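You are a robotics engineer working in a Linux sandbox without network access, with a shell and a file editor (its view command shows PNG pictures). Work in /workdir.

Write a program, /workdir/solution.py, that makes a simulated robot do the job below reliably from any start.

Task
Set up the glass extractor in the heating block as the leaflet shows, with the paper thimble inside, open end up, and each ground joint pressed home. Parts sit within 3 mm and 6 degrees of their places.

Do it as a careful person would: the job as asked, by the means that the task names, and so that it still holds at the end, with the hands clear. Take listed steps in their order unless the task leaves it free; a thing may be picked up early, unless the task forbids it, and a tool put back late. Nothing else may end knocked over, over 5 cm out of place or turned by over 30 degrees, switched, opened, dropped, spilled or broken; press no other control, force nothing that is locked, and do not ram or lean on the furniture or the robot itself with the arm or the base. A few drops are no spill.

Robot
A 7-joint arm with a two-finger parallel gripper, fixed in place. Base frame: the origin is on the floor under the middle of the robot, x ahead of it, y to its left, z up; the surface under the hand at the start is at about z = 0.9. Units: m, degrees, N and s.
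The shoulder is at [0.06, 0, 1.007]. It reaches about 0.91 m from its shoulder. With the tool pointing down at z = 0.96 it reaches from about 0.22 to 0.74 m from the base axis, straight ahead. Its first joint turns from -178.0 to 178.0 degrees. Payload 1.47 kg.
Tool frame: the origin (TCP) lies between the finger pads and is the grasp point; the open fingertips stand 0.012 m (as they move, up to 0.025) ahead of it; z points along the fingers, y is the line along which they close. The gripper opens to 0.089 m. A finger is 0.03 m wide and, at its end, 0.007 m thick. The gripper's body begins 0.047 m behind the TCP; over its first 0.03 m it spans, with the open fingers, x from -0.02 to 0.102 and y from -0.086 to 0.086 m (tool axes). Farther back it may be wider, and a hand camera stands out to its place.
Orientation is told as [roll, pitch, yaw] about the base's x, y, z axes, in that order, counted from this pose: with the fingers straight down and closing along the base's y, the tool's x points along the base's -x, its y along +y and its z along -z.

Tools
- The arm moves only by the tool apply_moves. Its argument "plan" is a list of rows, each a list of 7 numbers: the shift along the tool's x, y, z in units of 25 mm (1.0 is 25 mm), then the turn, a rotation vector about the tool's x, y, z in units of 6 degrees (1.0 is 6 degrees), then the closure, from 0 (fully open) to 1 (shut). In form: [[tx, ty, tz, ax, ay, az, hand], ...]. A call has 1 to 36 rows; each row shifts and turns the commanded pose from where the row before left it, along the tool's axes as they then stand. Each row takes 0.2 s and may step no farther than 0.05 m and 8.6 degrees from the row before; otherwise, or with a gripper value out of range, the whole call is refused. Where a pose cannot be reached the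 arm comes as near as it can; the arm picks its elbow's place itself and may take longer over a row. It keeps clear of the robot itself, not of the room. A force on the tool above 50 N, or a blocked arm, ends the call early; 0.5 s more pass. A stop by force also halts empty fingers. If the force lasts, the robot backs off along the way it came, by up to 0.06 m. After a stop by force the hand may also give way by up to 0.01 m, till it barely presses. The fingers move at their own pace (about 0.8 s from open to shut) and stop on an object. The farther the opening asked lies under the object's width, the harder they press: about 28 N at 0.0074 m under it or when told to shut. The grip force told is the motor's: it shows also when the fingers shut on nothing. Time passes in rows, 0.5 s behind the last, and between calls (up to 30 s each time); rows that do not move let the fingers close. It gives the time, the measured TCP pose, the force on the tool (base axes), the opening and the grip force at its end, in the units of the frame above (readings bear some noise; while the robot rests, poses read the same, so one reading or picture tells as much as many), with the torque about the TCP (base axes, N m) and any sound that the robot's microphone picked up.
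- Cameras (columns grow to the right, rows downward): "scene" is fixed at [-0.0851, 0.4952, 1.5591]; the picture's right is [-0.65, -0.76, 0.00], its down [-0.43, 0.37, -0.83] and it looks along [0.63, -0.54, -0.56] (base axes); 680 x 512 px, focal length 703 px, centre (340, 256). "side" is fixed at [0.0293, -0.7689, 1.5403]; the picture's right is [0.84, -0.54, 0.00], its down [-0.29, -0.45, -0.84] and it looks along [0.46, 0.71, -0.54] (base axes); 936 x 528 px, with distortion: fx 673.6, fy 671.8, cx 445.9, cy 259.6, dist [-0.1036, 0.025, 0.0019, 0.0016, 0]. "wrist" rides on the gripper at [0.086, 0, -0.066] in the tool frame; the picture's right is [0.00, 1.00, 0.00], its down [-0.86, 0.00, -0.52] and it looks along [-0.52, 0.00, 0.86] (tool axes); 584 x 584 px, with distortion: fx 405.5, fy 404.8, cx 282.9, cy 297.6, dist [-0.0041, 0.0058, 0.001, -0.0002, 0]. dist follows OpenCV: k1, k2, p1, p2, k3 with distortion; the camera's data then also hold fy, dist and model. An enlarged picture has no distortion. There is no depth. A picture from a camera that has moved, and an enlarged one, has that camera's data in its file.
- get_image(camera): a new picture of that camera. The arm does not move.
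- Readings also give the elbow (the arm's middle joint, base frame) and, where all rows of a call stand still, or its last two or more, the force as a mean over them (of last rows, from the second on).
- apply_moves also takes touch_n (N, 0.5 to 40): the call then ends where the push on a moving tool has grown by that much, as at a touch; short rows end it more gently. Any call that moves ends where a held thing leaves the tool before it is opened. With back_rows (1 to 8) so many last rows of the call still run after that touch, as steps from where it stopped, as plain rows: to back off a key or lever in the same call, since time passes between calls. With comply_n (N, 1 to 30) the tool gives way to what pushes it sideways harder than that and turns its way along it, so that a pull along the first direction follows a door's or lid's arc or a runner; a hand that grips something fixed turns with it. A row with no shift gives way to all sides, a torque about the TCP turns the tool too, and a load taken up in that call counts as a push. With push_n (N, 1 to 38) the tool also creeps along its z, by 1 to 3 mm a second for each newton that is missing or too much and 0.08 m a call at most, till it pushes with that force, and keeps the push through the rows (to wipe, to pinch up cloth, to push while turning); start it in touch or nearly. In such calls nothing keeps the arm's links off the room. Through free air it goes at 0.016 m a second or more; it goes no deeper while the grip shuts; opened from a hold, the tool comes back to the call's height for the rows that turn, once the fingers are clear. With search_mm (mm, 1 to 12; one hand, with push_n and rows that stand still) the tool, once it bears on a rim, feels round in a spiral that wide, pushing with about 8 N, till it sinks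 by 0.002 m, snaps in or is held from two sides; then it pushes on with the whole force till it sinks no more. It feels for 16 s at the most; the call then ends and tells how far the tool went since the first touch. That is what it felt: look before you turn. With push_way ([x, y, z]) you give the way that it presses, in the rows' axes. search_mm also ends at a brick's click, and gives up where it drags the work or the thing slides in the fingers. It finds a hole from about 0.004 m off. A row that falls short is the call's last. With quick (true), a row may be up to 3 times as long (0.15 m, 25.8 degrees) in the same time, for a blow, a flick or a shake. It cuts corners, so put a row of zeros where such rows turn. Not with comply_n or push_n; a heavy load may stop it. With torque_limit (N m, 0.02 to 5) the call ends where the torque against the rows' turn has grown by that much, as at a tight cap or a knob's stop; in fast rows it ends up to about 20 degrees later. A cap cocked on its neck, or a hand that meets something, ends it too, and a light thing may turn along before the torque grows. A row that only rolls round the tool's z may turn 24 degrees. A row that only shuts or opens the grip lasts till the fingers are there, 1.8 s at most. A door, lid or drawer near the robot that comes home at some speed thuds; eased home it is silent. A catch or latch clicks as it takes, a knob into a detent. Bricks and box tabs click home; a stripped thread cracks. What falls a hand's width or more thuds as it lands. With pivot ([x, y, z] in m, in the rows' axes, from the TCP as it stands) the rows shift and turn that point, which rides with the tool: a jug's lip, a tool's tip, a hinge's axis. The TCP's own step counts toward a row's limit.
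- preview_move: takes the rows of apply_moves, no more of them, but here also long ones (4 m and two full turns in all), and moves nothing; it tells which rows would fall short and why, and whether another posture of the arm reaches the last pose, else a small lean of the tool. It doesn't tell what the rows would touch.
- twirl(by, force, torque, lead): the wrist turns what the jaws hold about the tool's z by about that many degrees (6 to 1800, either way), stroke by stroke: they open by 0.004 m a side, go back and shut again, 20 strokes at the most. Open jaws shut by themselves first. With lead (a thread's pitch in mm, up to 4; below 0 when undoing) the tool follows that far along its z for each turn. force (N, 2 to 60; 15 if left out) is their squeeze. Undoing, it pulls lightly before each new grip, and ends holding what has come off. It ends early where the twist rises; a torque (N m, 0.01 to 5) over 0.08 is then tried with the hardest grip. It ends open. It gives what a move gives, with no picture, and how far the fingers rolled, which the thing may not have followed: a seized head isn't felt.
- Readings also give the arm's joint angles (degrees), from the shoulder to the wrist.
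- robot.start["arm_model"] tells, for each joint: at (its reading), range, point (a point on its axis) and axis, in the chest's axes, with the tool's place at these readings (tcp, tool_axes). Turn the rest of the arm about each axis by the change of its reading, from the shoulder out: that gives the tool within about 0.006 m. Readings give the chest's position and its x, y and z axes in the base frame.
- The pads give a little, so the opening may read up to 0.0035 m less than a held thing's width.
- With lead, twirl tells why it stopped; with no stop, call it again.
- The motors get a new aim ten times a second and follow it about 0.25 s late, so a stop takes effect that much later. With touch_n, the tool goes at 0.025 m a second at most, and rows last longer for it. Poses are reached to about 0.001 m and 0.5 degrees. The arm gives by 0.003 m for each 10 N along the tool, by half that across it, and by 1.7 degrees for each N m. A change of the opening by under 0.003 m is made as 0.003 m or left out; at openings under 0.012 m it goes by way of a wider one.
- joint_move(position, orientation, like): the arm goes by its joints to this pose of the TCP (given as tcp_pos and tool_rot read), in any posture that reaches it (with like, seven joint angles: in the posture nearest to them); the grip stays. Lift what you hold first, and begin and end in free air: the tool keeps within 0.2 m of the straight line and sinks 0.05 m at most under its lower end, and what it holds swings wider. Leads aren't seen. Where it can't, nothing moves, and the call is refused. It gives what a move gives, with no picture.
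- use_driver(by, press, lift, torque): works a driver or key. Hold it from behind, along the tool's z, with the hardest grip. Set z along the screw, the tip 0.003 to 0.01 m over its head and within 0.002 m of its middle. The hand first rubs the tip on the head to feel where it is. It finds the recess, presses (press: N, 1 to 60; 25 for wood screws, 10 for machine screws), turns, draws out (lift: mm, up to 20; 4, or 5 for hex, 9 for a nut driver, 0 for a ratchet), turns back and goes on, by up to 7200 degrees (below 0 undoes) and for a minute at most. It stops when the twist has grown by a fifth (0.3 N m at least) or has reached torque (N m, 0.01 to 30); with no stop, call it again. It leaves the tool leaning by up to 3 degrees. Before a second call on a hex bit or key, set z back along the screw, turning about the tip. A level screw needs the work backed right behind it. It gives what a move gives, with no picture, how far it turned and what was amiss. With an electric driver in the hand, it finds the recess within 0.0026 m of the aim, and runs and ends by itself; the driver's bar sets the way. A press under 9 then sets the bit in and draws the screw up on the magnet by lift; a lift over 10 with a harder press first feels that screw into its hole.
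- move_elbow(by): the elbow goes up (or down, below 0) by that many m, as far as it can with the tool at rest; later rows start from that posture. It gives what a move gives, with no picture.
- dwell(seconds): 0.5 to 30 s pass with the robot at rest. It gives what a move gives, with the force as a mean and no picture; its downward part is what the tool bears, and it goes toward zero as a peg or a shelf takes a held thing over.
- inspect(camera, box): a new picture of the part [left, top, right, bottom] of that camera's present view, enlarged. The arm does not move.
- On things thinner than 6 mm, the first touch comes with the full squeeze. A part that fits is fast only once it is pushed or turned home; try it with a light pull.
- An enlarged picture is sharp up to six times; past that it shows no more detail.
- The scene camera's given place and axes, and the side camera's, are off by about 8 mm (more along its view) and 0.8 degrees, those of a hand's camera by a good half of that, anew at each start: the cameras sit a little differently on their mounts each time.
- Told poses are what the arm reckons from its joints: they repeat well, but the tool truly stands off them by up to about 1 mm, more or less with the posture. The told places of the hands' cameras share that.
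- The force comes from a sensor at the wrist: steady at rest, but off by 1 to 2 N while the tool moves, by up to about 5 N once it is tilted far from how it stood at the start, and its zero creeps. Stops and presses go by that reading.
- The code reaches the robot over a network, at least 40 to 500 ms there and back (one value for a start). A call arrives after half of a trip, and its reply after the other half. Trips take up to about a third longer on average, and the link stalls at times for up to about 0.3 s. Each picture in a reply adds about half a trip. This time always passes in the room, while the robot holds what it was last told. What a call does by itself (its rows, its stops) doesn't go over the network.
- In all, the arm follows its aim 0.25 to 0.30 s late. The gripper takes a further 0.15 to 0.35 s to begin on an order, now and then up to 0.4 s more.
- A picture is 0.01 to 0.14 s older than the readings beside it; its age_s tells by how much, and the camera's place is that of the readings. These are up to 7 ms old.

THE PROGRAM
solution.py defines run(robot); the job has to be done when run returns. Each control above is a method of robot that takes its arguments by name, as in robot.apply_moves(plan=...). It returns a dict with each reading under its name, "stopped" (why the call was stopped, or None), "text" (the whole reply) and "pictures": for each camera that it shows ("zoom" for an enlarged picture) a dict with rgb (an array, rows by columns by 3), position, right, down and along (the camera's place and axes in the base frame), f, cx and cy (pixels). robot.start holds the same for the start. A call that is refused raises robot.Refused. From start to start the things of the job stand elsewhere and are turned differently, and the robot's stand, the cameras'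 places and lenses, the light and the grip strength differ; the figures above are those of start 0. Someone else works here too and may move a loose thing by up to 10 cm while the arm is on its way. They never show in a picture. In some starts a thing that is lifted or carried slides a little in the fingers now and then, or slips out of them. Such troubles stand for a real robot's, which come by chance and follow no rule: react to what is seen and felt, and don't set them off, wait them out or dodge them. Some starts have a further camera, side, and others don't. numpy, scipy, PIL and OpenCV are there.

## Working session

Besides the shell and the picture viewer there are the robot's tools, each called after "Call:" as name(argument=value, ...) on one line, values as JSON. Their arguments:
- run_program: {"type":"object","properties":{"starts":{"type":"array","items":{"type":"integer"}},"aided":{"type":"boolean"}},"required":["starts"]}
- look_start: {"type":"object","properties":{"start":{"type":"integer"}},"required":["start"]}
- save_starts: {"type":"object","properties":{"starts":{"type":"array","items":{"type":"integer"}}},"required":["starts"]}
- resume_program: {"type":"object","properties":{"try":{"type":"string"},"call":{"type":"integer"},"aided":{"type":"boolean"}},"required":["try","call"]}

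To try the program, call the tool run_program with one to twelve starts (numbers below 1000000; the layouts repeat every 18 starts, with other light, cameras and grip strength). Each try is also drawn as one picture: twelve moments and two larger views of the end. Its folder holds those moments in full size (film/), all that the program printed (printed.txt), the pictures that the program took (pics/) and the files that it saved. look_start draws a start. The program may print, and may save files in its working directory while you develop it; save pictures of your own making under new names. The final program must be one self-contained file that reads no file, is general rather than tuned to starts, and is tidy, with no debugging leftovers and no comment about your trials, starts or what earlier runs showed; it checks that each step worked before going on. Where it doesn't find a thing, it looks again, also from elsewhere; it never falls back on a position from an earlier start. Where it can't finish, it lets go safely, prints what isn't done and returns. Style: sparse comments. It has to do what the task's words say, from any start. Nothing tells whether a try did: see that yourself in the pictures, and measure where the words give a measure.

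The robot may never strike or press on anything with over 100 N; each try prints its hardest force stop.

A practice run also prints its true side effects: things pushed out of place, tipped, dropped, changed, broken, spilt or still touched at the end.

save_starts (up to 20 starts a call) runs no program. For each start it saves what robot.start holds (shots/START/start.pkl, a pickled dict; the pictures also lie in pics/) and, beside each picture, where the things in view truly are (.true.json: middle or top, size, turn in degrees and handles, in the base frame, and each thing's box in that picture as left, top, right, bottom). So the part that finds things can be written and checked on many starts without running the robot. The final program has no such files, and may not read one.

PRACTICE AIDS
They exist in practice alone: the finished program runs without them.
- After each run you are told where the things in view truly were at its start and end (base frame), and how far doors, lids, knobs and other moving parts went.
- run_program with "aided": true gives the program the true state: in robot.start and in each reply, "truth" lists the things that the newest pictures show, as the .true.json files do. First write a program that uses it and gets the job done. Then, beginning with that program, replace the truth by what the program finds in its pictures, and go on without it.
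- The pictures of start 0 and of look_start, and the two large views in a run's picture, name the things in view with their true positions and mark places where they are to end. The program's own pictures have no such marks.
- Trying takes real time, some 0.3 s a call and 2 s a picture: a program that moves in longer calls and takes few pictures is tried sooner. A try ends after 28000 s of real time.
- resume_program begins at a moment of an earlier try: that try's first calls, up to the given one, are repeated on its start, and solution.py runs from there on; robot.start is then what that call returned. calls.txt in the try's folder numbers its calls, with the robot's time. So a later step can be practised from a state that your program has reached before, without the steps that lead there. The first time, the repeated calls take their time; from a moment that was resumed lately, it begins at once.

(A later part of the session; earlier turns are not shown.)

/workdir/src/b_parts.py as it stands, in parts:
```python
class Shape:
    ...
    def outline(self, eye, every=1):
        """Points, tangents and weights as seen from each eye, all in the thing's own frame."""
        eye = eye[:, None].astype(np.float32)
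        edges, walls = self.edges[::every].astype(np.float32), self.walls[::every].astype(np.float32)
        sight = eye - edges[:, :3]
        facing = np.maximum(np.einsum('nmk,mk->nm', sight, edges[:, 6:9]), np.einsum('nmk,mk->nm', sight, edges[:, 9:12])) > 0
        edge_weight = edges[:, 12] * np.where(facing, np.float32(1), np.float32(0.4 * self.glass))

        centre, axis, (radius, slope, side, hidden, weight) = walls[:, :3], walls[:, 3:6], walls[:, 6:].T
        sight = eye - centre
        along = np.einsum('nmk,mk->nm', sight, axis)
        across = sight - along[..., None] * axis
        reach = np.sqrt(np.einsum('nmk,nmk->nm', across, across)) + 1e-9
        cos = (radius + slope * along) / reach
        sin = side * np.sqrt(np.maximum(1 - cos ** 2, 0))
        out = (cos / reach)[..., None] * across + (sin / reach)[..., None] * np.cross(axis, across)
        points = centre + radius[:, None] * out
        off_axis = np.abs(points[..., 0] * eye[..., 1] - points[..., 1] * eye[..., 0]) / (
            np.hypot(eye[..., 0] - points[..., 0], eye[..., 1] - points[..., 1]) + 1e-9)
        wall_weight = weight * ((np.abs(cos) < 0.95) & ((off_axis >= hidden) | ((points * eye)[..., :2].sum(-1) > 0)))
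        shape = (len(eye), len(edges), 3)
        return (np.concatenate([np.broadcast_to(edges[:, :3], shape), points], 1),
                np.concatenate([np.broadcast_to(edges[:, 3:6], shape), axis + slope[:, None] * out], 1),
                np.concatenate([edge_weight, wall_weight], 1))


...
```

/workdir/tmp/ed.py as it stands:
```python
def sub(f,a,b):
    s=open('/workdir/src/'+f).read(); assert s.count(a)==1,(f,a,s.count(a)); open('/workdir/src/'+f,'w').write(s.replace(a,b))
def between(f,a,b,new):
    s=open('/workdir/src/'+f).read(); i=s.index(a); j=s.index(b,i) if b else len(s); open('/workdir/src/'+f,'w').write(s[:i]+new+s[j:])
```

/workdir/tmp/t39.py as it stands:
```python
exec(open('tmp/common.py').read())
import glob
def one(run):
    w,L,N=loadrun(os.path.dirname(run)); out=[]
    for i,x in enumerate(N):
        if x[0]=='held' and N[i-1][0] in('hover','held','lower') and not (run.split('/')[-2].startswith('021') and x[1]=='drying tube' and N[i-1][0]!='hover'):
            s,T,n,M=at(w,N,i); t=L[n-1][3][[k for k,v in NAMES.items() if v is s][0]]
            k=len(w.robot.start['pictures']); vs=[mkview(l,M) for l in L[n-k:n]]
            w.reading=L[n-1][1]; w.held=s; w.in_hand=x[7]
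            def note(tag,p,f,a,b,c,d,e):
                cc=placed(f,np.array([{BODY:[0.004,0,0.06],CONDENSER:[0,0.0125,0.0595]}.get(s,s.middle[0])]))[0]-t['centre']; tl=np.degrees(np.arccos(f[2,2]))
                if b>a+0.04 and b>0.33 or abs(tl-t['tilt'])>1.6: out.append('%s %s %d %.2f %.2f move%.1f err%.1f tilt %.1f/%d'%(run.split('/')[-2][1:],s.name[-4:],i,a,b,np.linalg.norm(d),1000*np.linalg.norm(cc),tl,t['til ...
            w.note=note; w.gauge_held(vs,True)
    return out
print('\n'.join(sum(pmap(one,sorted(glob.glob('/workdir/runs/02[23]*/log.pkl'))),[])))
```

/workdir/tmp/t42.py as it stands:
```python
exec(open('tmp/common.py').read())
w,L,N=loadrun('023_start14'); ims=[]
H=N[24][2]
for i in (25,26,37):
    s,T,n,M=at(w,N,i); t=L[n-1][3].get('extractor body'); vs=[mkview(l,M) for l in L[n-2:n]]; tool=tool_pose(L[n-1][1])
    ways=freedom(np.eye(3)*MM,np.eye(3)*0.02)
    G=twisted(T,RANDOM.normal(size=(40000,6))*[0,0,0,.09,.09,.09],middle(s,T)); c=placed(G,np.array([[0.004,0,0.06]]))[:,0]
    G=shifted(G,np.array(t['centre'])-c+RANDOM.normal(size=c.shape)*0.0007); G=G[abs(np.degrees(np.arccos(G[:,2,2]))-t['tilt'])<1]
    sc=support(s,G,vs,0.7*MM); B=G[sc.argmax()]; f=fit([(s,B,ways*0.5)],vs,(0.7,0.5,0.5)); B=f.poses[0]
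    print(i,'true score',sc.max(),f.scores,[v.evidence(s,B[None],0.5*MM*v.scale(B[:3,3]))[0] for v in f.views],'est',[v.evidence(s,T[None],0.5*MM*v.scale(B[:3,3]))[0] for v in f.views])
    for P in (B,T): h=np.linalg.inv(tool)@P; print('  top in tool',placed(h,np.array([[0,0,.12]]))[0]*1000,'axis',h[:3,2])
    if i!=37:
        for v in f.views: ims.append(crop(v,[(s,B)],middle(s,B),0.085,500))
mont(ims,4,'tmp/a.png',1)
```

View /workdir/tmp/a.png

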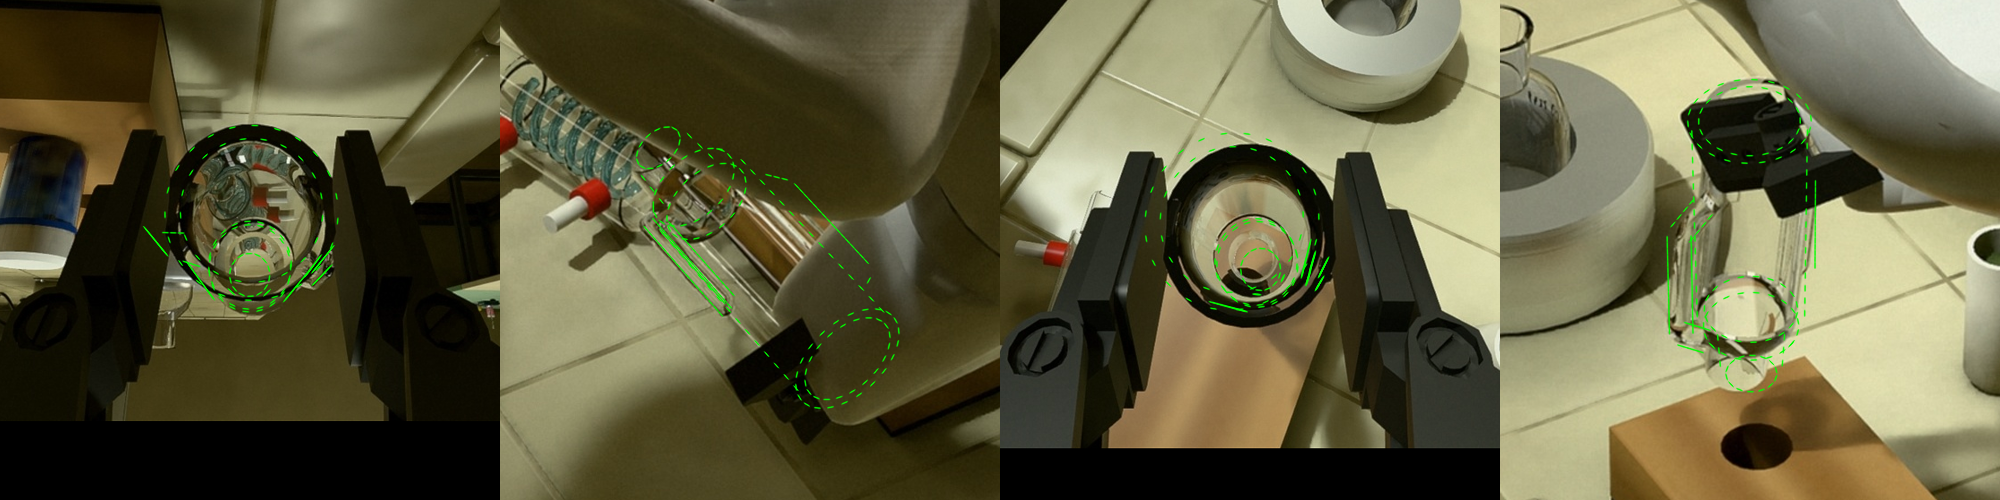

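```bash
cd /workdir && python3 - <<'E'
exec(open('/workdir/tmp/ed.py').read())
sub('b_parts.py','''        shape = (len(eye), len(edges), 3)
''','''        wall_weight *= np.minimum(2.5 * reach / np.hypot(reach, along), 1) ** 2
        shape = (len(eye), len(edges), 3)
''')
E
python3 tmp/t42.py;  python3 tmp/t39.py | grep -v tube | cut -c4- | sed 's/start//'
```

```text
25 true score 0.4940357707082145 [np.float64(0.5046279658771576)] [array([0.41]), array([0.24])] est [array([0.38]), array([0.24])]
  top in tool [-3.01  0.47 17.61] axis [ 0.87  0.02 -0.49]
  top in tool [-4.01 -0.36 18.77] axis [ 0.86  0.03 -0.5 ]
26 true score 0.37453552268838985 [np.float64(0.3774003734795715)] [array([0.26]), array([0.3])] est [array([0.31]), array([0.09])]
  top in tool [-3.85 -0.16 16.4 ] axis [ 0.79  0.   -0.61]
  top in tool [-4.21 -0.36 19.07] axis [ 0.86  0.03 -0.51]
37 true score 0.4145865432481526 [np.float64(0.4051817028511425)] [array([0.31]), array([0.3])] est [array([0.34]), array([0.13])]
  top in tool [-4.03 -0.46 16.57] axis [ 0.8  0.  -0.6]
  top in tool [-8.08 -1.34 24.43] axis [ 0.84  0.07 -0.54]
10 nser 57 0.73 0.78 move1.2 err0.5 tilt 1.2/1
10 nser 62 0.72 0.76 move1.0 err0.4 tilt 0.9/1
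2 nser 43 0.41 0.49 move8.3 err2.2 tilt 3.5/1
7 mble 36 0.64 0.68 move1.1 err1.6 tilt 0.1/0
7 nser 43 0.34 0.72 move19.9 err6.7 tilt 10.9/10
7 nser 44 0.59 0.64 move9.9 err7.8 tilt 7.5/2
8 body 34 0.39 0.57 move9.0 err0.6 tilt 5.4/5
8 nser 53 -0.12 0.57 move67.5 err8.3 tilt 32.7/27
8 nser 54 0.45 0.62 move6.2 err1.1 tilt 4.1/5
8 nser 56 0.46 0.54 move6.3 err1.0 tilt 4.4/5
8 nser 63 0.46 0.60 move6.3 err0.7 tilt 4.8/5
9 body 27 0.54 0.66 move7.2 err1.7 tilt 3.9/4
9 nser 47 0.64 0.68 move2.9 err1.0 tilt 0.1/0
14 body 25 0.29 0.36 move7.7 err5.6 tilt 87.9/90
14 body 26 0.28 0.38 move15.3 err4.1 tilt 8.1/7
14 body 28 0.29 0.44 move13.7 err1.2 tilt 6.7/7
14 body 29 0.32 0.45 move12.1 err4.7 tilt 8.2/7
14 body 30 0.31 0.38 move5.4 err5.7 tilt 3.6/6
14 body 37 0.30 0.45 move11.6 err3.0 tilt 4.8/6
14 body 49 0.30 0.52 move13.1 err10.6 tilt 83.8/79
14 nser 84 0.49 0.75 move6.2 err6.8 tilt 87.0/90
14 nser 85 0.68 0.83 move5.7 err13.9 tilt 88.8/93
14 nser 86 0.95 0.99 move1.2 err12.9 tilt 89.9/94
14 nser 92 0.64 0.71 move7.9 err2.0 tilt 4.7/1
14 nser 97 0.66 0.73 move6.0 err5.1 tilt 1.5/0
17 body 27 0.47 0.53 move3.7 err1.3 tilt 88.1/89
17 nser 53 0.38 0.44 move2.6 err2.3 tilt 0.8/1
17 nser 58 0.44 0.52 move1.7 err0.9 tilt 0.6/1
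```

View /workdir/tmp/a.png

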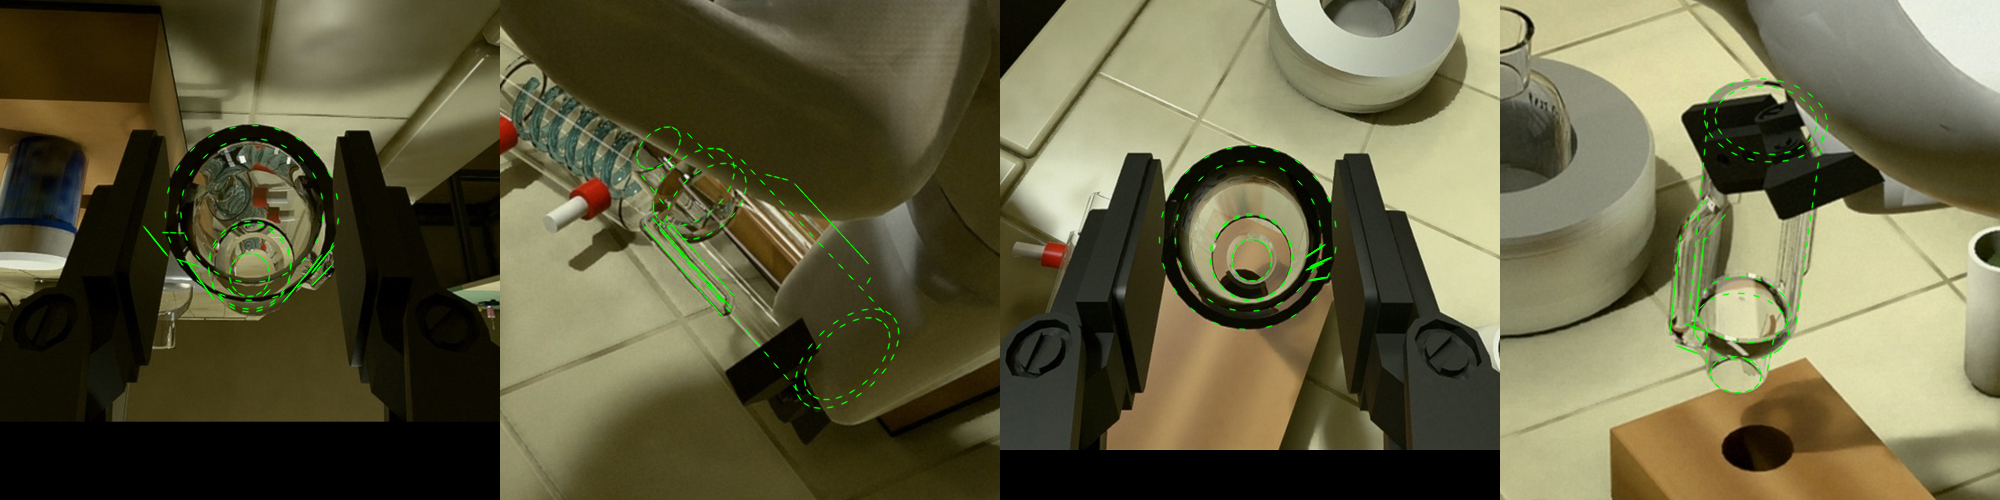

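```bash
cd /workdir && ls && wc -l src/*.py && cat dev.sh build.sh && df -h . | tail -1 && free -m
```

```text
build.sh
data
dev.sh
lg.sh
log.txt
pics
runs
shots
show.sh
sm.py
solution.py
src
start0
tmp
  116 src/a_geo.py
  197 src/b_parts.py
   28 src/base.py
  237 src/c_vision.py
  170 src/d_arm.py
   16 src/dbg.py
  155 src/e_robot.py
   45 src/exp.py
  255 src/f_find.py
  120 src/g_plan.py
  250 src/h_job.py
   48 src/kin.py
   23 src/viz.py
   35 src/x_collect.py
   50 src/x_dev.py
   25 src/x_survey.py
 1770 total
cd /workdir; bash build.sh a_geo b_parts c_vision d_arm e_robot f_find g_plan h_job x_dev
cd /workdir/src; for f in "$@"; do cat $f.py; echo; done | cat -s | python3 -c "
import sys,re
s=sys.stdin.read()
s=re.sub(r'\n+(class |def )',r'\n\n\n\1',s)
s=re.sub(r'(\n    [^\n]*)\n\n([A-Z_]+(, [A-Z_]+)* = )',r'\1\n\n\n\2',s)
print(s.rstrip())" > ../solution.py
/dev/vda        252G  3.9G   78G   5% /
               total        used        free      shared  buff/cache   available
Mem:            3984         356        3370          13         478        3628
Swap:              0           0           0
```

```bash
cd /workdir && cat src/a_geo.py src/b_parts.py
```

```text
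"""Builds the glass extractor in the heating block, as the leaflet shows.

Things are found by fitting edge models to pictures of the hand camera. A part that lies is stood up
first, then gripped anew so that it goes onto the stack with the turn that the leaflet gives it.
"""
import copy
import time
from collections import namedtuple
from contextlib import suppress

import cv2
import numpy as np
from scipy.spatial.transform import Rotation

MM = 0.001
PERCENT = np.float32(0.01)
OPEN = 0.089
UP = np.array([0.0, 0.0, 1.0])
TOOL_DOWN = np.diag([-1.0, 1.0, -1.0])
RANDOM = np.random.default_rng(0)


class Trouble(Exception):
    """A step went wrong; the job is taken up again after a new look."""


def unit(v):
    v = np.asarray(v, float)
    return v / np.maximum(np.linalg.norm(v, axis=-1, keepdims=True), 1e-12)


def heading(angle):
    return np.stack([np.cos(angle), np.sin(angle), np.zeros_like(angle)], -1)


def azimuth(v):
    return np.arctan2(v[..., 1], v[..., 0])


def wrap(angle):
    return (angle + np.pi) % (2 * np.pi) - np.pi


def circle(count):
    return np.arange(count) * 2 * np.pi / count


def grid(*axes):
    return [a.ravel() for a in np.meshgrid(*axes, indexing='ij')]


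def frame(origin, z=UP, x=(1.0, 0.0, 0.0)):
    origin, z, x = np.broadcast_arrays(origin, unit(z), x)
    y = unit(np.cross(z, x))
    T = np.zeros(z.shape[:-1] + (4, 4))
    T[..., :3, :] = np.stack([np.cross(y, z), y, z, origin], -1)
    T[..., 3, 3] = 1
    return T


def shifted(T, by):
    T, by = np.broadcast_arrays(T, np.asarray(by, float)[..., None, [0, 1, 2, 0]])
    T = T.copy()
    T[..., :3, 3] += by[..., 0, :3]
    return T


def twisted(T, twist, pivot):
    """Shifts by twist[:3] and turns by twist[3:] about the pivot."""
    turn = Rotation.from_rotvec(twist[..., 3:]).as_matrix()
    out = np.broadcast_to(T, turn.shape[:-2] + (4, 4)).copy()
    out[..., :3, 3] -= pivot
    out[..., :3, :] = turn @ out[..., :3, :]
    out[..., :3, 3] += pivot + twist[..., :3]
    return out


def placed(T, points):
    return points @ np.swapaxes(T[..., :3, :3], -1, -2) + T[..., None, :3, 3]


def local(T, points):
    return (points - T[:3, 3]) @ T[:3, :3]


def turn_between(A, B):
    return Rotation.from_matrix(np.swapaxes(A[..., :3, :3], -1, -2) @ B[..., :3, :3]).as_rotvec()


def rod_gap(points, a, b):
    t = np.clip(((points - a) * (b - a)).sum(-1) / ((b - a) ** 2).sum(-1), 0, 1)
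    return np.linalg.norm(points - a - t[..., None] * (b - a), axis=-1)


def corner_distance(*gaps):
    return np.sqrt(sum(np.maximum(g, 0) ** 2 for g in gaps)) + np.minimum(np.max(gaps, 0), 0)


def tool_pose(reading):
    T = frame(reading['tcp_pos'])
    T[:3, :3] = Rotation.from_euler('xyz', reading['tool_rot'], degrees=True).as_matrix() @ TOOL_DOWN
    return T


def tool_angles(T):
    turn = T[:3, :3] @ TOOL_DOWN
    yaw = azimuth(turn[:, 0])
    rest = frame(0.0, UP, heading(yaw))[:3, :3].T @ turn
    return np.degrees([np.arctan2(-rest[1, 2], rest[1, 1]), np.arctan2(-rest[2, 0], rest[0, 0]), yaw]).tolist()


def freedom(shifts=(), turns=()):
    """Rows of twists; each is one standard deviation of a way in which a thing may be off."""
    return np.array([[*v, 0, 0, 0] for v in shifts] + [[0, 0, 0, *v] for v in turns], float)


class Shape:
    """What is seen of a thing: sharp edges, round walls with an outline, and coloured spots. Given in mm."""

    def __init__(self, name, middle, glass=False):
        self.name, self.glass = name, glass
        self.middle = np.array([[0, 0, middle * MM]])
        self.edges = np.zeros((0, 13))
        self.walls = np.zeros((0, 11))
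        self.spots, self.rods = [], []

    @property
    def span(self):
        return np.linalg.norm(self.skin - self.middle, axis=1).max()

    def edge(self, points, tangents, face_a, face_b, weight):
        rows = np.hstack(np.broadcast_arrays(points * MM, tangents, face_a, face_b))
        self.edges = np.vstack([self.edges, np.c_[rows, np.full(len(rows), weight)]])

    def line(self, a, b, face_a, face_b, step=12, weight=1.0):
        a, b = np.array(a, float), np.array(b, float)
        count = max(2, round(np.linalg.norm(b - a) / step))
        self.edge(a + np.outer((np.arange(count) + 0.5) / count, b - a), unit(b - a), face_a, face_b, weight)

    def arc(self, radius, height, face_a, face_b, weight=1.0, angles=None, x=0):
        angles = circle(round(8 + radius * 0.7)) if angles is None else angles
        out = heading(angles)
        self.edge(out * radius + [x, 0, height], np.cross(UP, out), out * face_a[0] + UP * face_a[1],
                  out * face_b[0] + UP * face_b[1], weight)

    def wall(self, a, b, radius_a, radius_b, weight=1.0, hidden_within=0, step=6):
        a, b = np.array(a, float), np.array(b, float)
        length = np.linalg.norm(b - a)
        count = max(1, round(length / step))
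        for t, side in zip(*grid((np.arange(count) + 0.5) / count, [-1, 1])):
            self.walls = np.vstack([self.walls, [*(a + t * (b - a)) * MM, *unit(b - a), (radius_a + t * (radius_b - radius_a)) * MM,
                                                 (radius_b - radius_a) / length, side, hidden_within * MM, weight]])

    def lathe(self, profile):
        """Profile of (radius, height, weight of the edge there), from the foot up."""
        corners = np.array([(0, profile[0][1], 0), *profile, (0, profile[-1][1], 0)], float)
        steps = np.diff(corners[:, :2], axis=0)
        faces = unit(np.c_[steps[:, 1], -steps[:, 0]])
        for i, (radius, height, weight) in enumerate(profile):
            if weight:
                self.arc(radius, height, faces[i], faces[i + 1], weight)
            if steps[i + 1, 1] > 2.5:
                self.wall((0, 0, height), (0, 0, corners[i + 2, 1]), radius, corners[i + 2, 0])

    def spot(self, colour, points, weight, either=1):
        """Of each group of so many points, one has to show the colour."""
        self.spots.append((colour, np.array(points, float) * MM, weight, either))

    def outline(self, eye, every=1):
        """Points, tangents and weights as seen from each eye, all in the thing's own frame."""
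        eye = eye[:, None].astype(np.float32)
        edges, walls = self.edges[::every].astype(np.float32), self.walls[::every].astype(np.float32)
        sight = eye - edges[:, :3]
        facing = np.maximum(np.einsum('nmk,mk->nm', sight, edges[:, 6:9]), np.einsum('nmk,mk->nm', sight, edges[:, 9:12])) > 0
        edge_weight = edges[:, 12] * np.where(facing, np.float32(1), np.float32(0.4 * self.glass))

        centre, axis, (radius, slope, side, hidden, weight) = walls[:, :3], walls[:, 3:6], walls[:, 6:].T
        sight = eye - centre
        along = np.einsum('nmk,mk->nm', sight, axis)
        across = sight - along[..., None] * axis
        reach = np.sqrt(np.einsum('nmk,nmk->nm', across, across)) + 1e-9
        cos = (radius + slope * along) / reach
        sin = side * np.sqrt(np.maximum(1 - cos ** 2, 0))
        out = (cos / reach)[..., None] * across + (sin / reach)[..., None] * np.cross(axis, across)
        points = centre + radius[:, None] * out
        off_axis = np.abs(points[..., 0] * eye[..., 1] - points[..., 1] * eye[..., 0]) / (
            np.hypot(eye[..., 0] - points[..., 0], eye[..., 1] - points[..., 1]) + 1e-9)
        wall_weight = weight * ((np.abs(cos) < 0.95) & ((off_axis >= hidden) | ((points * eye)[..., :2].sum(-1) > 0)))
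        wall_weight *= np.minimum(2.5 * reach / np.hypot(reach, along), 1) ** 2
        shape = (len(eye), len(edges), 3)
        return (np.concatenate([np.broadcast_to(edges[:, :3], shape), points], 1),
                np.concatenate([np.broadcast_to(edges[:, 3:6], shape), axis + slope[:, None] * out], 1),
                np.concatenate([edge_weight, wall_weight], 1))


class Part(Shape):
    """A round part whose z runs from its foot to its top, with rods (a, b, radius) standing out from it."""

    def __init__(self, name, profile, glass=False, rods=()):
        super().__init__(name, profile[-1][1] / 2, glass)
        self.lathe(profile)
        self.radii, self.heights = np.array(profile, float)[:, :2].T * MM
        self.length, self.radius = self.heights[-1], self.radii.max()
        self.arms = Shape(name, profile[-1][1] / 2)
        self.rods = [(np.array(a) * MM, np.array(b) * MM, radius * MM) for a, b, radius in rods]
        for a, b, radius in rods:
            self.arms.wall(a, b, radius, radius, hidden_within=self.radius / MM + 1, step=3)
        heights = np.linspace(0, self.length, 13)
        self.spine = np.c_[np.outer(heights, UP), np.interp(heights, self.heights, self.radii)][1:-1]
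        skin = [heading(circle(10)) * np.interp(h, self.heights, self.radii) + UP * h for h in heights]
        self.skin = np.vstack(skin + [np.linspace(a, b, 4) + radius * way for a, b, radius in self.rods
                                      for way in np.vstack([np.eye(3), -np.eye(3)])])
        self.arms.skin = self.skin

    def rod_distance(self, points):
        return np.min([np.ones(points.shape[:-1])] + [rod_gap(points, a, b) - radius for a, b, radius in self.rods], 0)

    def distance(self, points):
        height = points[..., 2]
        side = np.hypot(points[..., 0], points[..., 1]) - np.interp(height, self.heights, self.radii)
        return np.minimum(corner_distance(side, np.maximum(-height, height - self.length)), self.rod_distance(points))


class Holder(Shape):
    HALF = np.array([120, 40, 18]) * MM

    def __init__(self):
        super().__init__('holder', 18)
        corners = [(-120, -40), (120, -40), (120, 40), (-120, 40)]
        for a, b in zip(corners, corners[1:] + corners[:1]):
            out = np.cross(unit([b[0] - a[0], b[1] - a[1], 0]), UP)
            self.line((*a, 36), (*b, 36), UP, out)
        self.arc(12.7, 36, (0, 1), (0, 1), x=-85)
        self.arc(16, 36, (0, 1), (0, 1))
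        self.spot('wood', [(x, y, 36) for x, y in zip(*grid([-108, -45, 45, 108], [-28, 28]))], 0.5)
        self.spot('dark', [(x + side, 0, 36) for x in (-85, 0) for side in (-6, 6)], 0.4)
        self.skin = np.array([(*c, z) for c in corners for z in (0, 36)]) * MM

    def distance(self, points):
        return corner_distance(*np.moveaxis(np.abs(points - self.middle[0]) - self.HALF, -1, 0))


class Leaflet(Shape):
    """A card that leans back towards its +y, with two rows of four panels."""
    FOOT, SLOPE, FACE = np.array([0, -96, 6.5]), np.array([0, 0.5, 0.866]), np.array([0, -0.866, 0.5])

    def __init__(self):
        super().__init__('leaflet', 60)
        for x, high in [(-210, 140), (210, 140)] + [(x, 200) for x in np.linspace(-201, 201, 5)]:
            self.line(self.at(x, 7), self.at(x, high), self.FACE, self.FACE, step=20)
        for up in (0, 7, 137):
            self.line(self.at(-205, up), self.at(205, up), self.FACE, self.FACE, step=20)
        for a, b in zip(circle(10), circle(10) + 0.3):
            self.line(*(self.at(151 + 45 * np.cos(t), 63 + 45 * np.sin(t)) for t in (a, b)), self.FACE, self.FACE)
        self.spot('blue', [self.at(-50, 70), self.at(-14, 126)], 0.25)
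        self.spot('white', [self.at(x, up) for x, up in zip(*grid([-190, -115, -85, -15, 15, 88, 110, 195], [18, 100]))], 0.5)
        self.skin = np.array([self.at(x, up) for x, up in zip(*grid([-214, 214], [-8, 300]))]) * MM

    def at(self, x, up):
        return self.FOOT + up * self.SLOPE + [x, 0, 0]

    def distance(self, points):
        return corner_distance(np.abs(points[..., 0]) - 0.21, (points - self.FOOT * MM) @ self.FACE, points[..., 2] - 0.268,
                               -0.096 - points[..., 1]) - 0.002


HOLDER, LEAFLET = Holder(), Leaflet()

BLOCK = Part('heating block', [(60, 0, 0), (60, 44, 0), (58, 46, 1), (31, 46, 1)])
BLOCK.spot('white', heading(circle(8)) * 45 + UP * 46, 0.3)

FLASK = Part('flask', [(25.5, 0, 0), (26.8, 1.5, 0.6), (28, 3, 0), (28, 38, 0.3), (23.7, 52, 0), (13.7, 63, 0), (14.5, 83, 0),
                       (15.5, 85, 1.5)], glass=True)
FLASK.arc(13, 85, (0, 1), (-1, 0), 1.2)
FLASK.arc(12.4, 60.5, (0, 1), (-1, 0), 0.6)

THIMBLE = Part('thimble', [(11.5, 0, 0), (13.5, 4, 0), (13.5, 60, 1), (11.3, 60, 1)])
THIMBLE.spot('green', [(0, 0, 55)], 0.25)

BODY = Part('extractor body', [(8.8, 0, 0.6), (10.7, 2.5, 0), (11.7, 22, 0), (15, 22, 0), (16.4, 23.5, 0.6), (18.5, 27, 0),
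                               (19.2, 118, 0), (20.4, 120, 1)], glass=True,
            rods=[((19, 0, 27.5), (29.4, 0, 37.5), 4), ((29.4, 0, 37.5), (29.4, 0, 84), 4), ((29.4, 0, 84), (19, 0, 92), 4),
                  ((-23, -2.7, 31), (-23, -2.7, 82), 2), ((-23, 2.7, 40), (-23, 2.7, 82), 2)])
BODY.arc(16.8, 120, (0, 1), (-1, 0), 0.8)
BODY.arc(16, 31.8, (0, 1), (1, 0), 0.4)
BODY.spot('glints', [(0, 0, s) for s in np.linspace(6, 114, 10)], 0.3)
for a, b in ((-30, 12), (128, 164)):
    BODY.wall((0, 0, a), (0, 0, b), 19, 19, -1.0)

CONDENSER = Part('condenser', [(11.8, 0, 0.6), (13.8, 2.5, 0), (14.7, 22, 0), (18.9, 22, 0.4), (18.9, 92.5, 0.7), (9.2, 101.7, 0.5),
                               (10, 117.5, 0), (10.8, 119, 1)], glass=True,
                 rods=[((0, a, s), (0, b, s), r) for s in (35.5, 81) for a, b, r in ((19, 31, 6), (31, 44, 3.5))])
CONDENSER.arc(8.8, 119, (0, 1), (-1, 0), 0.7)
CONDENSER.spot('teal', [(0, 0, s) for s in np.linspace(33, 83, 8)], 0.4)
CONDENSER.spot('red', [25 * out + s * UP for s in (35.5, 81) for out in heading(circle(10))], 0.3, either=10)
CONDENSER.arms.spot('red', [(0, 25, 35.5), (0, 25, 81)], 0.4)

TUBE = Part('drying tube', [(4.8, 0, 0.4), (6, 1.5, 0), (7.2, 15, 0), (10.8, 15.3, 0), (13, 18, 0.3), (13, 42, 0.5), (13, 44.5, 0.8),
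                            (13, 53.2, 1), (11, 55, 1.3)])
TUBE.spot('blue', heading(circle(8)) * 13 + UP * 33, 0.25, either=8)
TUBE.spot('white', [(0, 0, 55)], 0.1)

PARTS = [FLASK, BODY, THIMBLE, CONDENSER, TUBE]
# What each part goes onto, how high its foot then is on that, and how deep it dips in.
SEATS = {FLASK: (BLOCK, 0.014, 0.032), BODY: (FLASK, 0.063, 0.022), THIMBLE: (BODY, 0.034, 0.046),
         CONDENSER: (BODY, 0.098, 0.022), TUBE: (CONDENSER, 0.104, 0.015)}
JOINTS = {BODY: 1, CONDENSER: 2, TUBE: 3}
HOLES = {BODY: (-0.085, 0, 0.014), CONDENSER: (0, 0, 0.014), TUBE: (0.08, 0, 0.021)}
# Where the fingers may take a part: the height that they stay beyond, towards which end, the width there,
# and how poorly that holds it while it is level.
GRIPS = {FLASK: [(0.066, 1, 0.031, 0)], THIMBLE: [(0.048, 1, 0.027, 0), (0.043, 1, 0.027, 0)], TUBE: [(0.028, 1, 0.026, 0)],
         BODY: [(0.097, 1, 0.0408, 0), (0.105, 1, 0.0408, 1), (0.021, -1, 0.0234, 1), (0.014, -1, 0.0228, 2)],
         CONDENSER: [(0.103, 1, 0.0216, 3), (0.0433, 1, 0.0378, 0), (0.021, -1, 0.0294, 1), (0.014, -1, 0.0288, 2)]}
```

```bash
cd /workdir && cat src/c_vision.py
```

```text
class View:
    """A picture with its camera; doubt is how far (m) the camera may truly be from where it is thought."""

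    def __init__(self, picture, mount_error=np.eye(4), table_colour=None, hidden=(), doubt=0.0004):
        self.rgb = picture['rgb']
        self.told = frame(picture['position'], picture['along'], picture['right'])
        self.camera = self.told @ mount_error
        self.f, self.centre, self.doubt = picture['f'], np.array([picture['cx'], picture['cy']]) - 0.5, doubt
        self.size = np.array(self.rgb.shape[1::-1])
        self.packed = cv2.GaussianBlur(self.rgb.astype(np.uint16) * 256, (0, 0), 0.8)
        self.noise = max(float(np.median(np.abs(self.gradients()[0][::2, ::2]))) * 1.5, 0.25)
        self.table_colour = np.median(self.logarithm()[::2, ::2], (0, 1)) if table_colour is None else table_colour
        self.hidden = list(hidden)
        self.cover_only([])

    def logarithm(self):
        return np.log(self.packed / np.float32(256) + 3)

    def gradients(self):
        return [cv2.Sobel(self.packed, cv2.CV_32F, *way, scale=1 / 2048) for way in ((1, 0), (0, 1))]

    def sample(self, pixels):
        return cv2.remap(self.packed, pixels.astype(np.float32), None, cv2.INTER_LINEAR,
                         borderMode=cv2.BORDER_REPLICATE) / np.float32(256)

    def project(self, points):
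        p = local(self.camera, points)
        return self.f * p[..., :2] / np.maximum(p[..., 2:], 0.02) + self.centre

    def scale(self, point):
        return self.f / max(local(self.camera, point)[2], 0.05)

    def shows(self, points):
        u, v = np.round(self.project(points)).astype(int).T
        inside = (u >= 0) & (v >= 0) & (u < self.size[0]) & (v < self.size[1])
        return inside & (self.covered[np.clip(v, 0, self.size[1] - 1), np.clip(u, 0, self.size[0] - 1)] == 0)

    def cover_only(self, outlines):
        """Leaves the robot and what each of these sets of points spans out of account."""
        self.covered, self.cache = np.zeros(self.rgb.shape[:2], np.uint8), {}
        for points in self.hidden + outlines:
            points = points[local(self.camera, points)[:, 2] > 0.02]
            if len(points) > 2:
                hull = cv2.convexHull(np.clip(self.project(points), -9999, 9999).astype(np.int32))
                cv2.fillConvexPoly(self.covered, hull, 1)
                cv2.polylines(self.covered, [hull], True, 1, 7)

    def colour(self, name):
        r, g, b = np.moveaxis(self.logarithm() - np.float32(self.table_colour), -1, 0)
        red, blue = r - g, b - g
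        tests = {'wood': (red - 0.1, -blue - 0.15, 0.7 - red), 'red': ((red - 0.45) / 2,), 'blue': ((blue - red - 0.5) / 3,),
                 'teal': ((-red - 0.06) * 1.5, blue + 0.25, 0.7 - g), 'green': (-red - 0.06, (-blue - 0.3) / 2), 'white': (blue - 0.05,),
                 'dark': ((np.median(r[::4, ::4]) - r - 0.9) / 3,)}
        return np.clip(np.min(tests[name], 0) / 0.1, 0, 1)

    def sharp_edges(self):
        """Directions of sharp edges as doubled angles, of a length up to 1; soft shadows give none."""
        if 'sharp' not in self.cache:
            gx, gy = (g - cv2.GaussianBlur(g, (0, 0), 2) for g in self.gradients())
            xx, yy, xy = (cv2.GaussianBlur((a * b).mean(2), (0, 0), 1.2) for a, b in ((gx, gx), (gy, gy), (gx, gy)))
            power = xx + yy
            usual = np.median(power if self.covered.all() else power[self.covered == 0]) + 0.02
            way = np.dstack([xx - yy, 2 * xy]) / (power + 4 * usual + 0.2 * cv2.dilate(power, np.ones((7, 7))))[..., None]
            self.cache['sharp'] = np.rint(120 * way * (self.covered == 0)[..., None]).astype(np.int8)
        return self.cache['sharp'] * PERCENT

    def field(self, kind, blur):
        """Edge directions, glints or a colour, spread over so many pixels: in per cent, with a border of zeros."""
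        blur = 1.4 ** round(np.log(max(blur, 0.7)) / np.log(1.4))
        if self.cache.get(kind, [None])[0] != blur:
            if kind in ('edges', 'glints'):
                way = self.sharp_edges()
                size = np.hypot(way[..., :1], way[..., 1:])
            if kind == 'edges':
                spread = cv2.GaussianBlur(np.dstack([way * size, size ** 2]), (0, 0), blur)
                out = spread[..., :2] / (spread[..., 2:] + 0.12)
            elif kind == 'glints':
                out = np.clip(cv2.GaussianBlur(size, (0, 0), 4 + blur) * 4 - 0.6, 0, 1)
            else:
                out = np.minimum(cv2.GaussianBlur(self.colour(kind) * (self.covered == 0), (0, 0), blur + 1) * 1.5, 1)
            out = np.rint(100 * np.dstack([out, self.covered == 0])).astype(np.int8)
            self.cache[kind] = blur, np.pad(out, ((1, 1), (1, 1), (0, 0)))
        return self.cache[kind][1]

    def pick(self, field, p):
        depth = np.maximum(p[..., 2], 0.02)
        u, v = (np.clip(p[..., k] / depth * self.f + (self.centre[k] + 1.5), 0, self.size[k] + 1).astype(np.int32) for k in (0, 1))
        return field.reshape(-1, field.shape[2]).take(v * field.shape[1] + u, 0) * PERCENT

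    def evidence(self, shape, poses, blur, every=1):
        """How well the picture bears out each pose (about -0.2 to 0.8), and the share of the thing in sight."""
        seen_from = (np.linalg.inv(self.camera) @ poses).astype(np.float32)
        eye = -np.einsum('nji,nj->ni', seen_from[:, :3, :3], seen_from[:, :3, 3])
        points, tangents, weight = shape.outline(eye, every)
        p, t = placed(seen_from, points), tangents @ seen_from[:, :3, :3].transpose(0, 2, 1)
        du, dv = (t[..., k] * p[..., 2] - t[..., 2] * p[..., k] for k in (0, 1))
        found = self.pick(self.field('edges', blur), p)
        match = ((dv * dv - du * du) * found[..., 0] - 2 * du * dv * found[..., 1]) / (du * du + dv * dv + 1e-14)
        whole = (shape.edges[:, 12].sum() * (0.8 if shape.glass else 1) + np.where(shape.walls[:, 9] == 0, 1, 0.6) @ np.maximum(shape.walls[:, 10], 0)) / every
        score = (weight * (match - 0.2) * found[..., 2]).sum(1) / whole
        weight = np.maximum(weight, 0)
        for colour, spots, share, either in shape.spots:
            tint = self.pick(self.field(colour, blur), placed(seen_from, spots.astype(np.float32))).reshape(len(poses), -1, either, 2).max(2)
            score += share * ((tint[..., 0] - 0.3) * tint[..., 1]).mean(1)
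        return score, (weight * found[..., 2]).sum(1) / (weight.sum(1) + 1e-9)

    def offsets(self, shape, T, width):
        """Outline points, the way in which each can be measured, how far off the edge lies there, and how surely."""
        points, tangents, weight = (a[0] for a in shape.outline(local(T, self.camera[None, :3, 3])))
        points, tangents = placed(T, points), tangents @ T[:3, :3].T
        keep = (weight > 0) & self.shows(points)
        if keep.sum() < 4:
            return np.zeros((0, 3)), np.zeros((0, 3)), np.zeros(0), np.zeros(0)
        points, tangents, weight = points[keep], tangents[keep], weight[keep]
        scale = self.scale(points.mean(0))
        at = self.project(points)
        along = unit(self.project(points + 1e-4 * tangents) - at)
        across = along[:, ::-1] * [-1, 1]
        sigma = max(width * scale, 1.0)
        steps = np.linspace(-2.5, 2.5, 2 * int(2.5 * sigma + 3) + 1) * sigma
        strip = np.linspace(-1, 1, 5) * np.clip(0.0015 * scale, 2, 7)
        where = at[:, None, None] + steps[:, None, None] * across[:, None, None] + strip[:, None] * along[:, None, None]
        where = where.reshape(len(at), -1, 2)
        slopes = [(self.sample(where + d[:, None]) - self.sample(where - d[:, None])) / 2 for d in (across, along)]
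        over, beside = ((slope.reshape(len(at), len(steps), 5, 3).mean(2) ** 2).mean(2) for slope in slopes)
        power = np.maximum(over - 3 * beside, 0)
        strength = power / (power + 3 * self.noise ** 2 + 0.25 * power.max(1, keepdims=True))
        pull = strength ** 2 * np.exp(-0.5 * (steps / sigma) ** 2)
        total = pull.sum(1) * (steps[1] - steps[0])
        offset = pull @ steps / (pull.sum(1) + 1e-9)
        gradient = np.stack([((self.project(points + 1e-4 * e) - at) * across).sum(1) for e in np.eye(3)], 1) / 1e-4
        return points, gradient / scale, offset / scale, weight * total / (total + 0.25)


class Camera:
    def __init__(self, robot, name):
        self.robot, self.name = robot, name
        self.lens = View(robot.start['pictures'][name])
        self.barrel = robot.start['pictures'][name].get('dist', [0])[0]
        self.error, self.table_colour = np.eye(4), None

    def picture(self, at, half, hidden):
        """The part of the camera's view round a pixel, enlarged."""
        half = np.clip(half, self.lens.size / 12, self.lens.size / 2)
        at = np.clip(at, half, self.lens.size - half)
        time.sleep(0.15)
        zoom = self.robot.inspect(camera=self.name, box=[int(b) for b in (*(at - half), *(at + half))])['pictures']['zoom']
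        return View(zoom, self.error, self.table_colour, hidden, 0.0006 if self.name == 'wrist' else 0.001)

    def picture_of(self, centre, span, hidden):
        self.lens.camera = self.lens.told @ self.error
        off = self.lens.project(centre) - self.lens.centre
        at = self.lens.centre + off * (1 + self.barrel * min(off @ off / self.lens.f ** 2, 1))
        return self.picture(at, span * self.lens.scale(centre) * self.lens.size / self.lens.size.min(), hidden)


def support(shape, poses, views, tolerance, every=1):
    """Mean evidence over the views that show the thing."""
    score, seen = np.zeros((2, len(poses)))
    centres = middle(shape, poses)
    for view in views:
        slack = 0.5 * shape.span * view.scale(centres.mean(0))
        inside = np.flatnonzero((np.abs(view.project(centres) - view.size / 2) < view.size / 2 + slack).all(1))
        for batch in np.array_split(inside, len(inside) // 600 + 1) if len(inside) else ():
            evidence, share = view.evidence(shape, poses[batch], tolerance * view.scale(centres[inside].mean(0)), every)
            score[batch] += evidence
            seen[batch] += share
    return score / np.maximum(seen, 0.85) ** 0.8 * min(len(views), 2) ** -0.2


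def middle(shape, T):
    return placed(T, shape.middle)[..., 0, :]


def best_apart(shape, poses, scores, count, apart):
    marks = np.c_[middle(shape, poses), 0.03 * poses[:, :3, 2], 0.015 * poses[:, :3, 0] * (not isinstance(shape, Part))]
    order, chosen = np.argsort(-scores)[:count * 60], []
    while len(order) and len(chosen) < count:
        chosen.append(order[0])
        order = order[np.linalg.norm(marks[order] - marks[order[0]], axis=1) > apart]
    return poses[chosen], scores[chosen]


def climb(shape, poses, views, tolerances, tries=60, ways=None):
    """Random hill climbing from each pose."""
    ways = [liberty(shape, T) if ways is None else ways for T in poses]
    for tolerance in tolerances:
        twists = np.array([RANDOM.normal(size=(tries, len(w))) @ w for w in ways]) * tolerance / MM
        twists *= np.r_[0, RANDOM.uniform(0.2, 1.2, tries - 1)][:, None]
        trials = twisted(np.repeat(poses, tries, 0), twists.reshape(-1, 6), np.repeat(middle(shape, poses), tries, 0))
        scores = support(shape, trials, views, tolerance).reshape(-1, tries)
        poses = trials.reshape(-1, tries, 4, 4)[np.arange(len(poses)), scores.argmax(1)]
    return poses, scores.max(1)


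Fit = namedtuple('Fit', 'poses scores views mount')


def fit(things, views, widths=(2, 1.4, 1, 0.7, 0.5, 0.5), mount=None, height_doubt=0.0):
    """Least squares on the edges of (shape, pose, freedom) triples.

    With mount, the camera's mounting error is fitted too, and with height_doubt a common height of the things.
    """
    ends = np.cumsum([0] + [len(ways) for _, _, ways in things])
    common = ends[-1] + 3 * len(views)
    x = np.zeros(common + 7)
    mount_doubt = np.array([0.007] * 3 + [0.012] * 3)
    cameras, views = [view.camera for view in views], [copy.copy(view) for view in views]

    def poses():
        return [shifted(twisted(T, x[a:b] @ ways, middle(shape, T)), UP * x[-1] * height_doubt)
                for (shape, T, ways), a, b in zip(things, ends, ends[1:])]

    def correction():
        return twisted(np.eye(4), x[common:-1] * mount_doubt, 0)

    for width in np.repeat(widths, 2) * MM:
        normal, right = np.eye(len(x)), -x
        for k, view in enumerate(views):
            own = slice(ends[-1] + 3 * k, ends[-1] + 3 * k + 3)
            view.camera = shifted(cameras[k] @ correction(), x[own] * view.doubt)
            for (shape, _, ways), T, a, b in zip(things, poses(), ends, ends[1:]):
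                points, way, offset, weight = view.offsets(shape, T, width)
                rows = np.zeros((len(points), len(x)))
                rows[:, a:b] = np.c_[way, np.cross(points - middle(shape, T), way)] @ ways.T
                rows[:, own] = -way * view.doubt
                if mount is not None:
                    seen = way @ view.camera[:3, :3]
                    rows[:, common:-1] = -np.c_[seen, np.cross(local(view.camera, points), seen)] * mount_doubt
                    rows[:, -1] = way[:, 2] * height_doubt
                weight = weight / (1 + (offset / width) ** 2) / (width + 0.0003) ** 2
                normal, right = normal + rows.T @ (rows * weight[:, None]), right + rows.T @ (weight * offset)
        x = x + np.linalg.solve(normal, right)
    scores = [support(shape, T[None], views, 0.5 * MM)[0] for (shape, _, _), T in zip(things, poses())]
    return Fit(poses(), scores, views, None if mount is None else mount @ correction())
```

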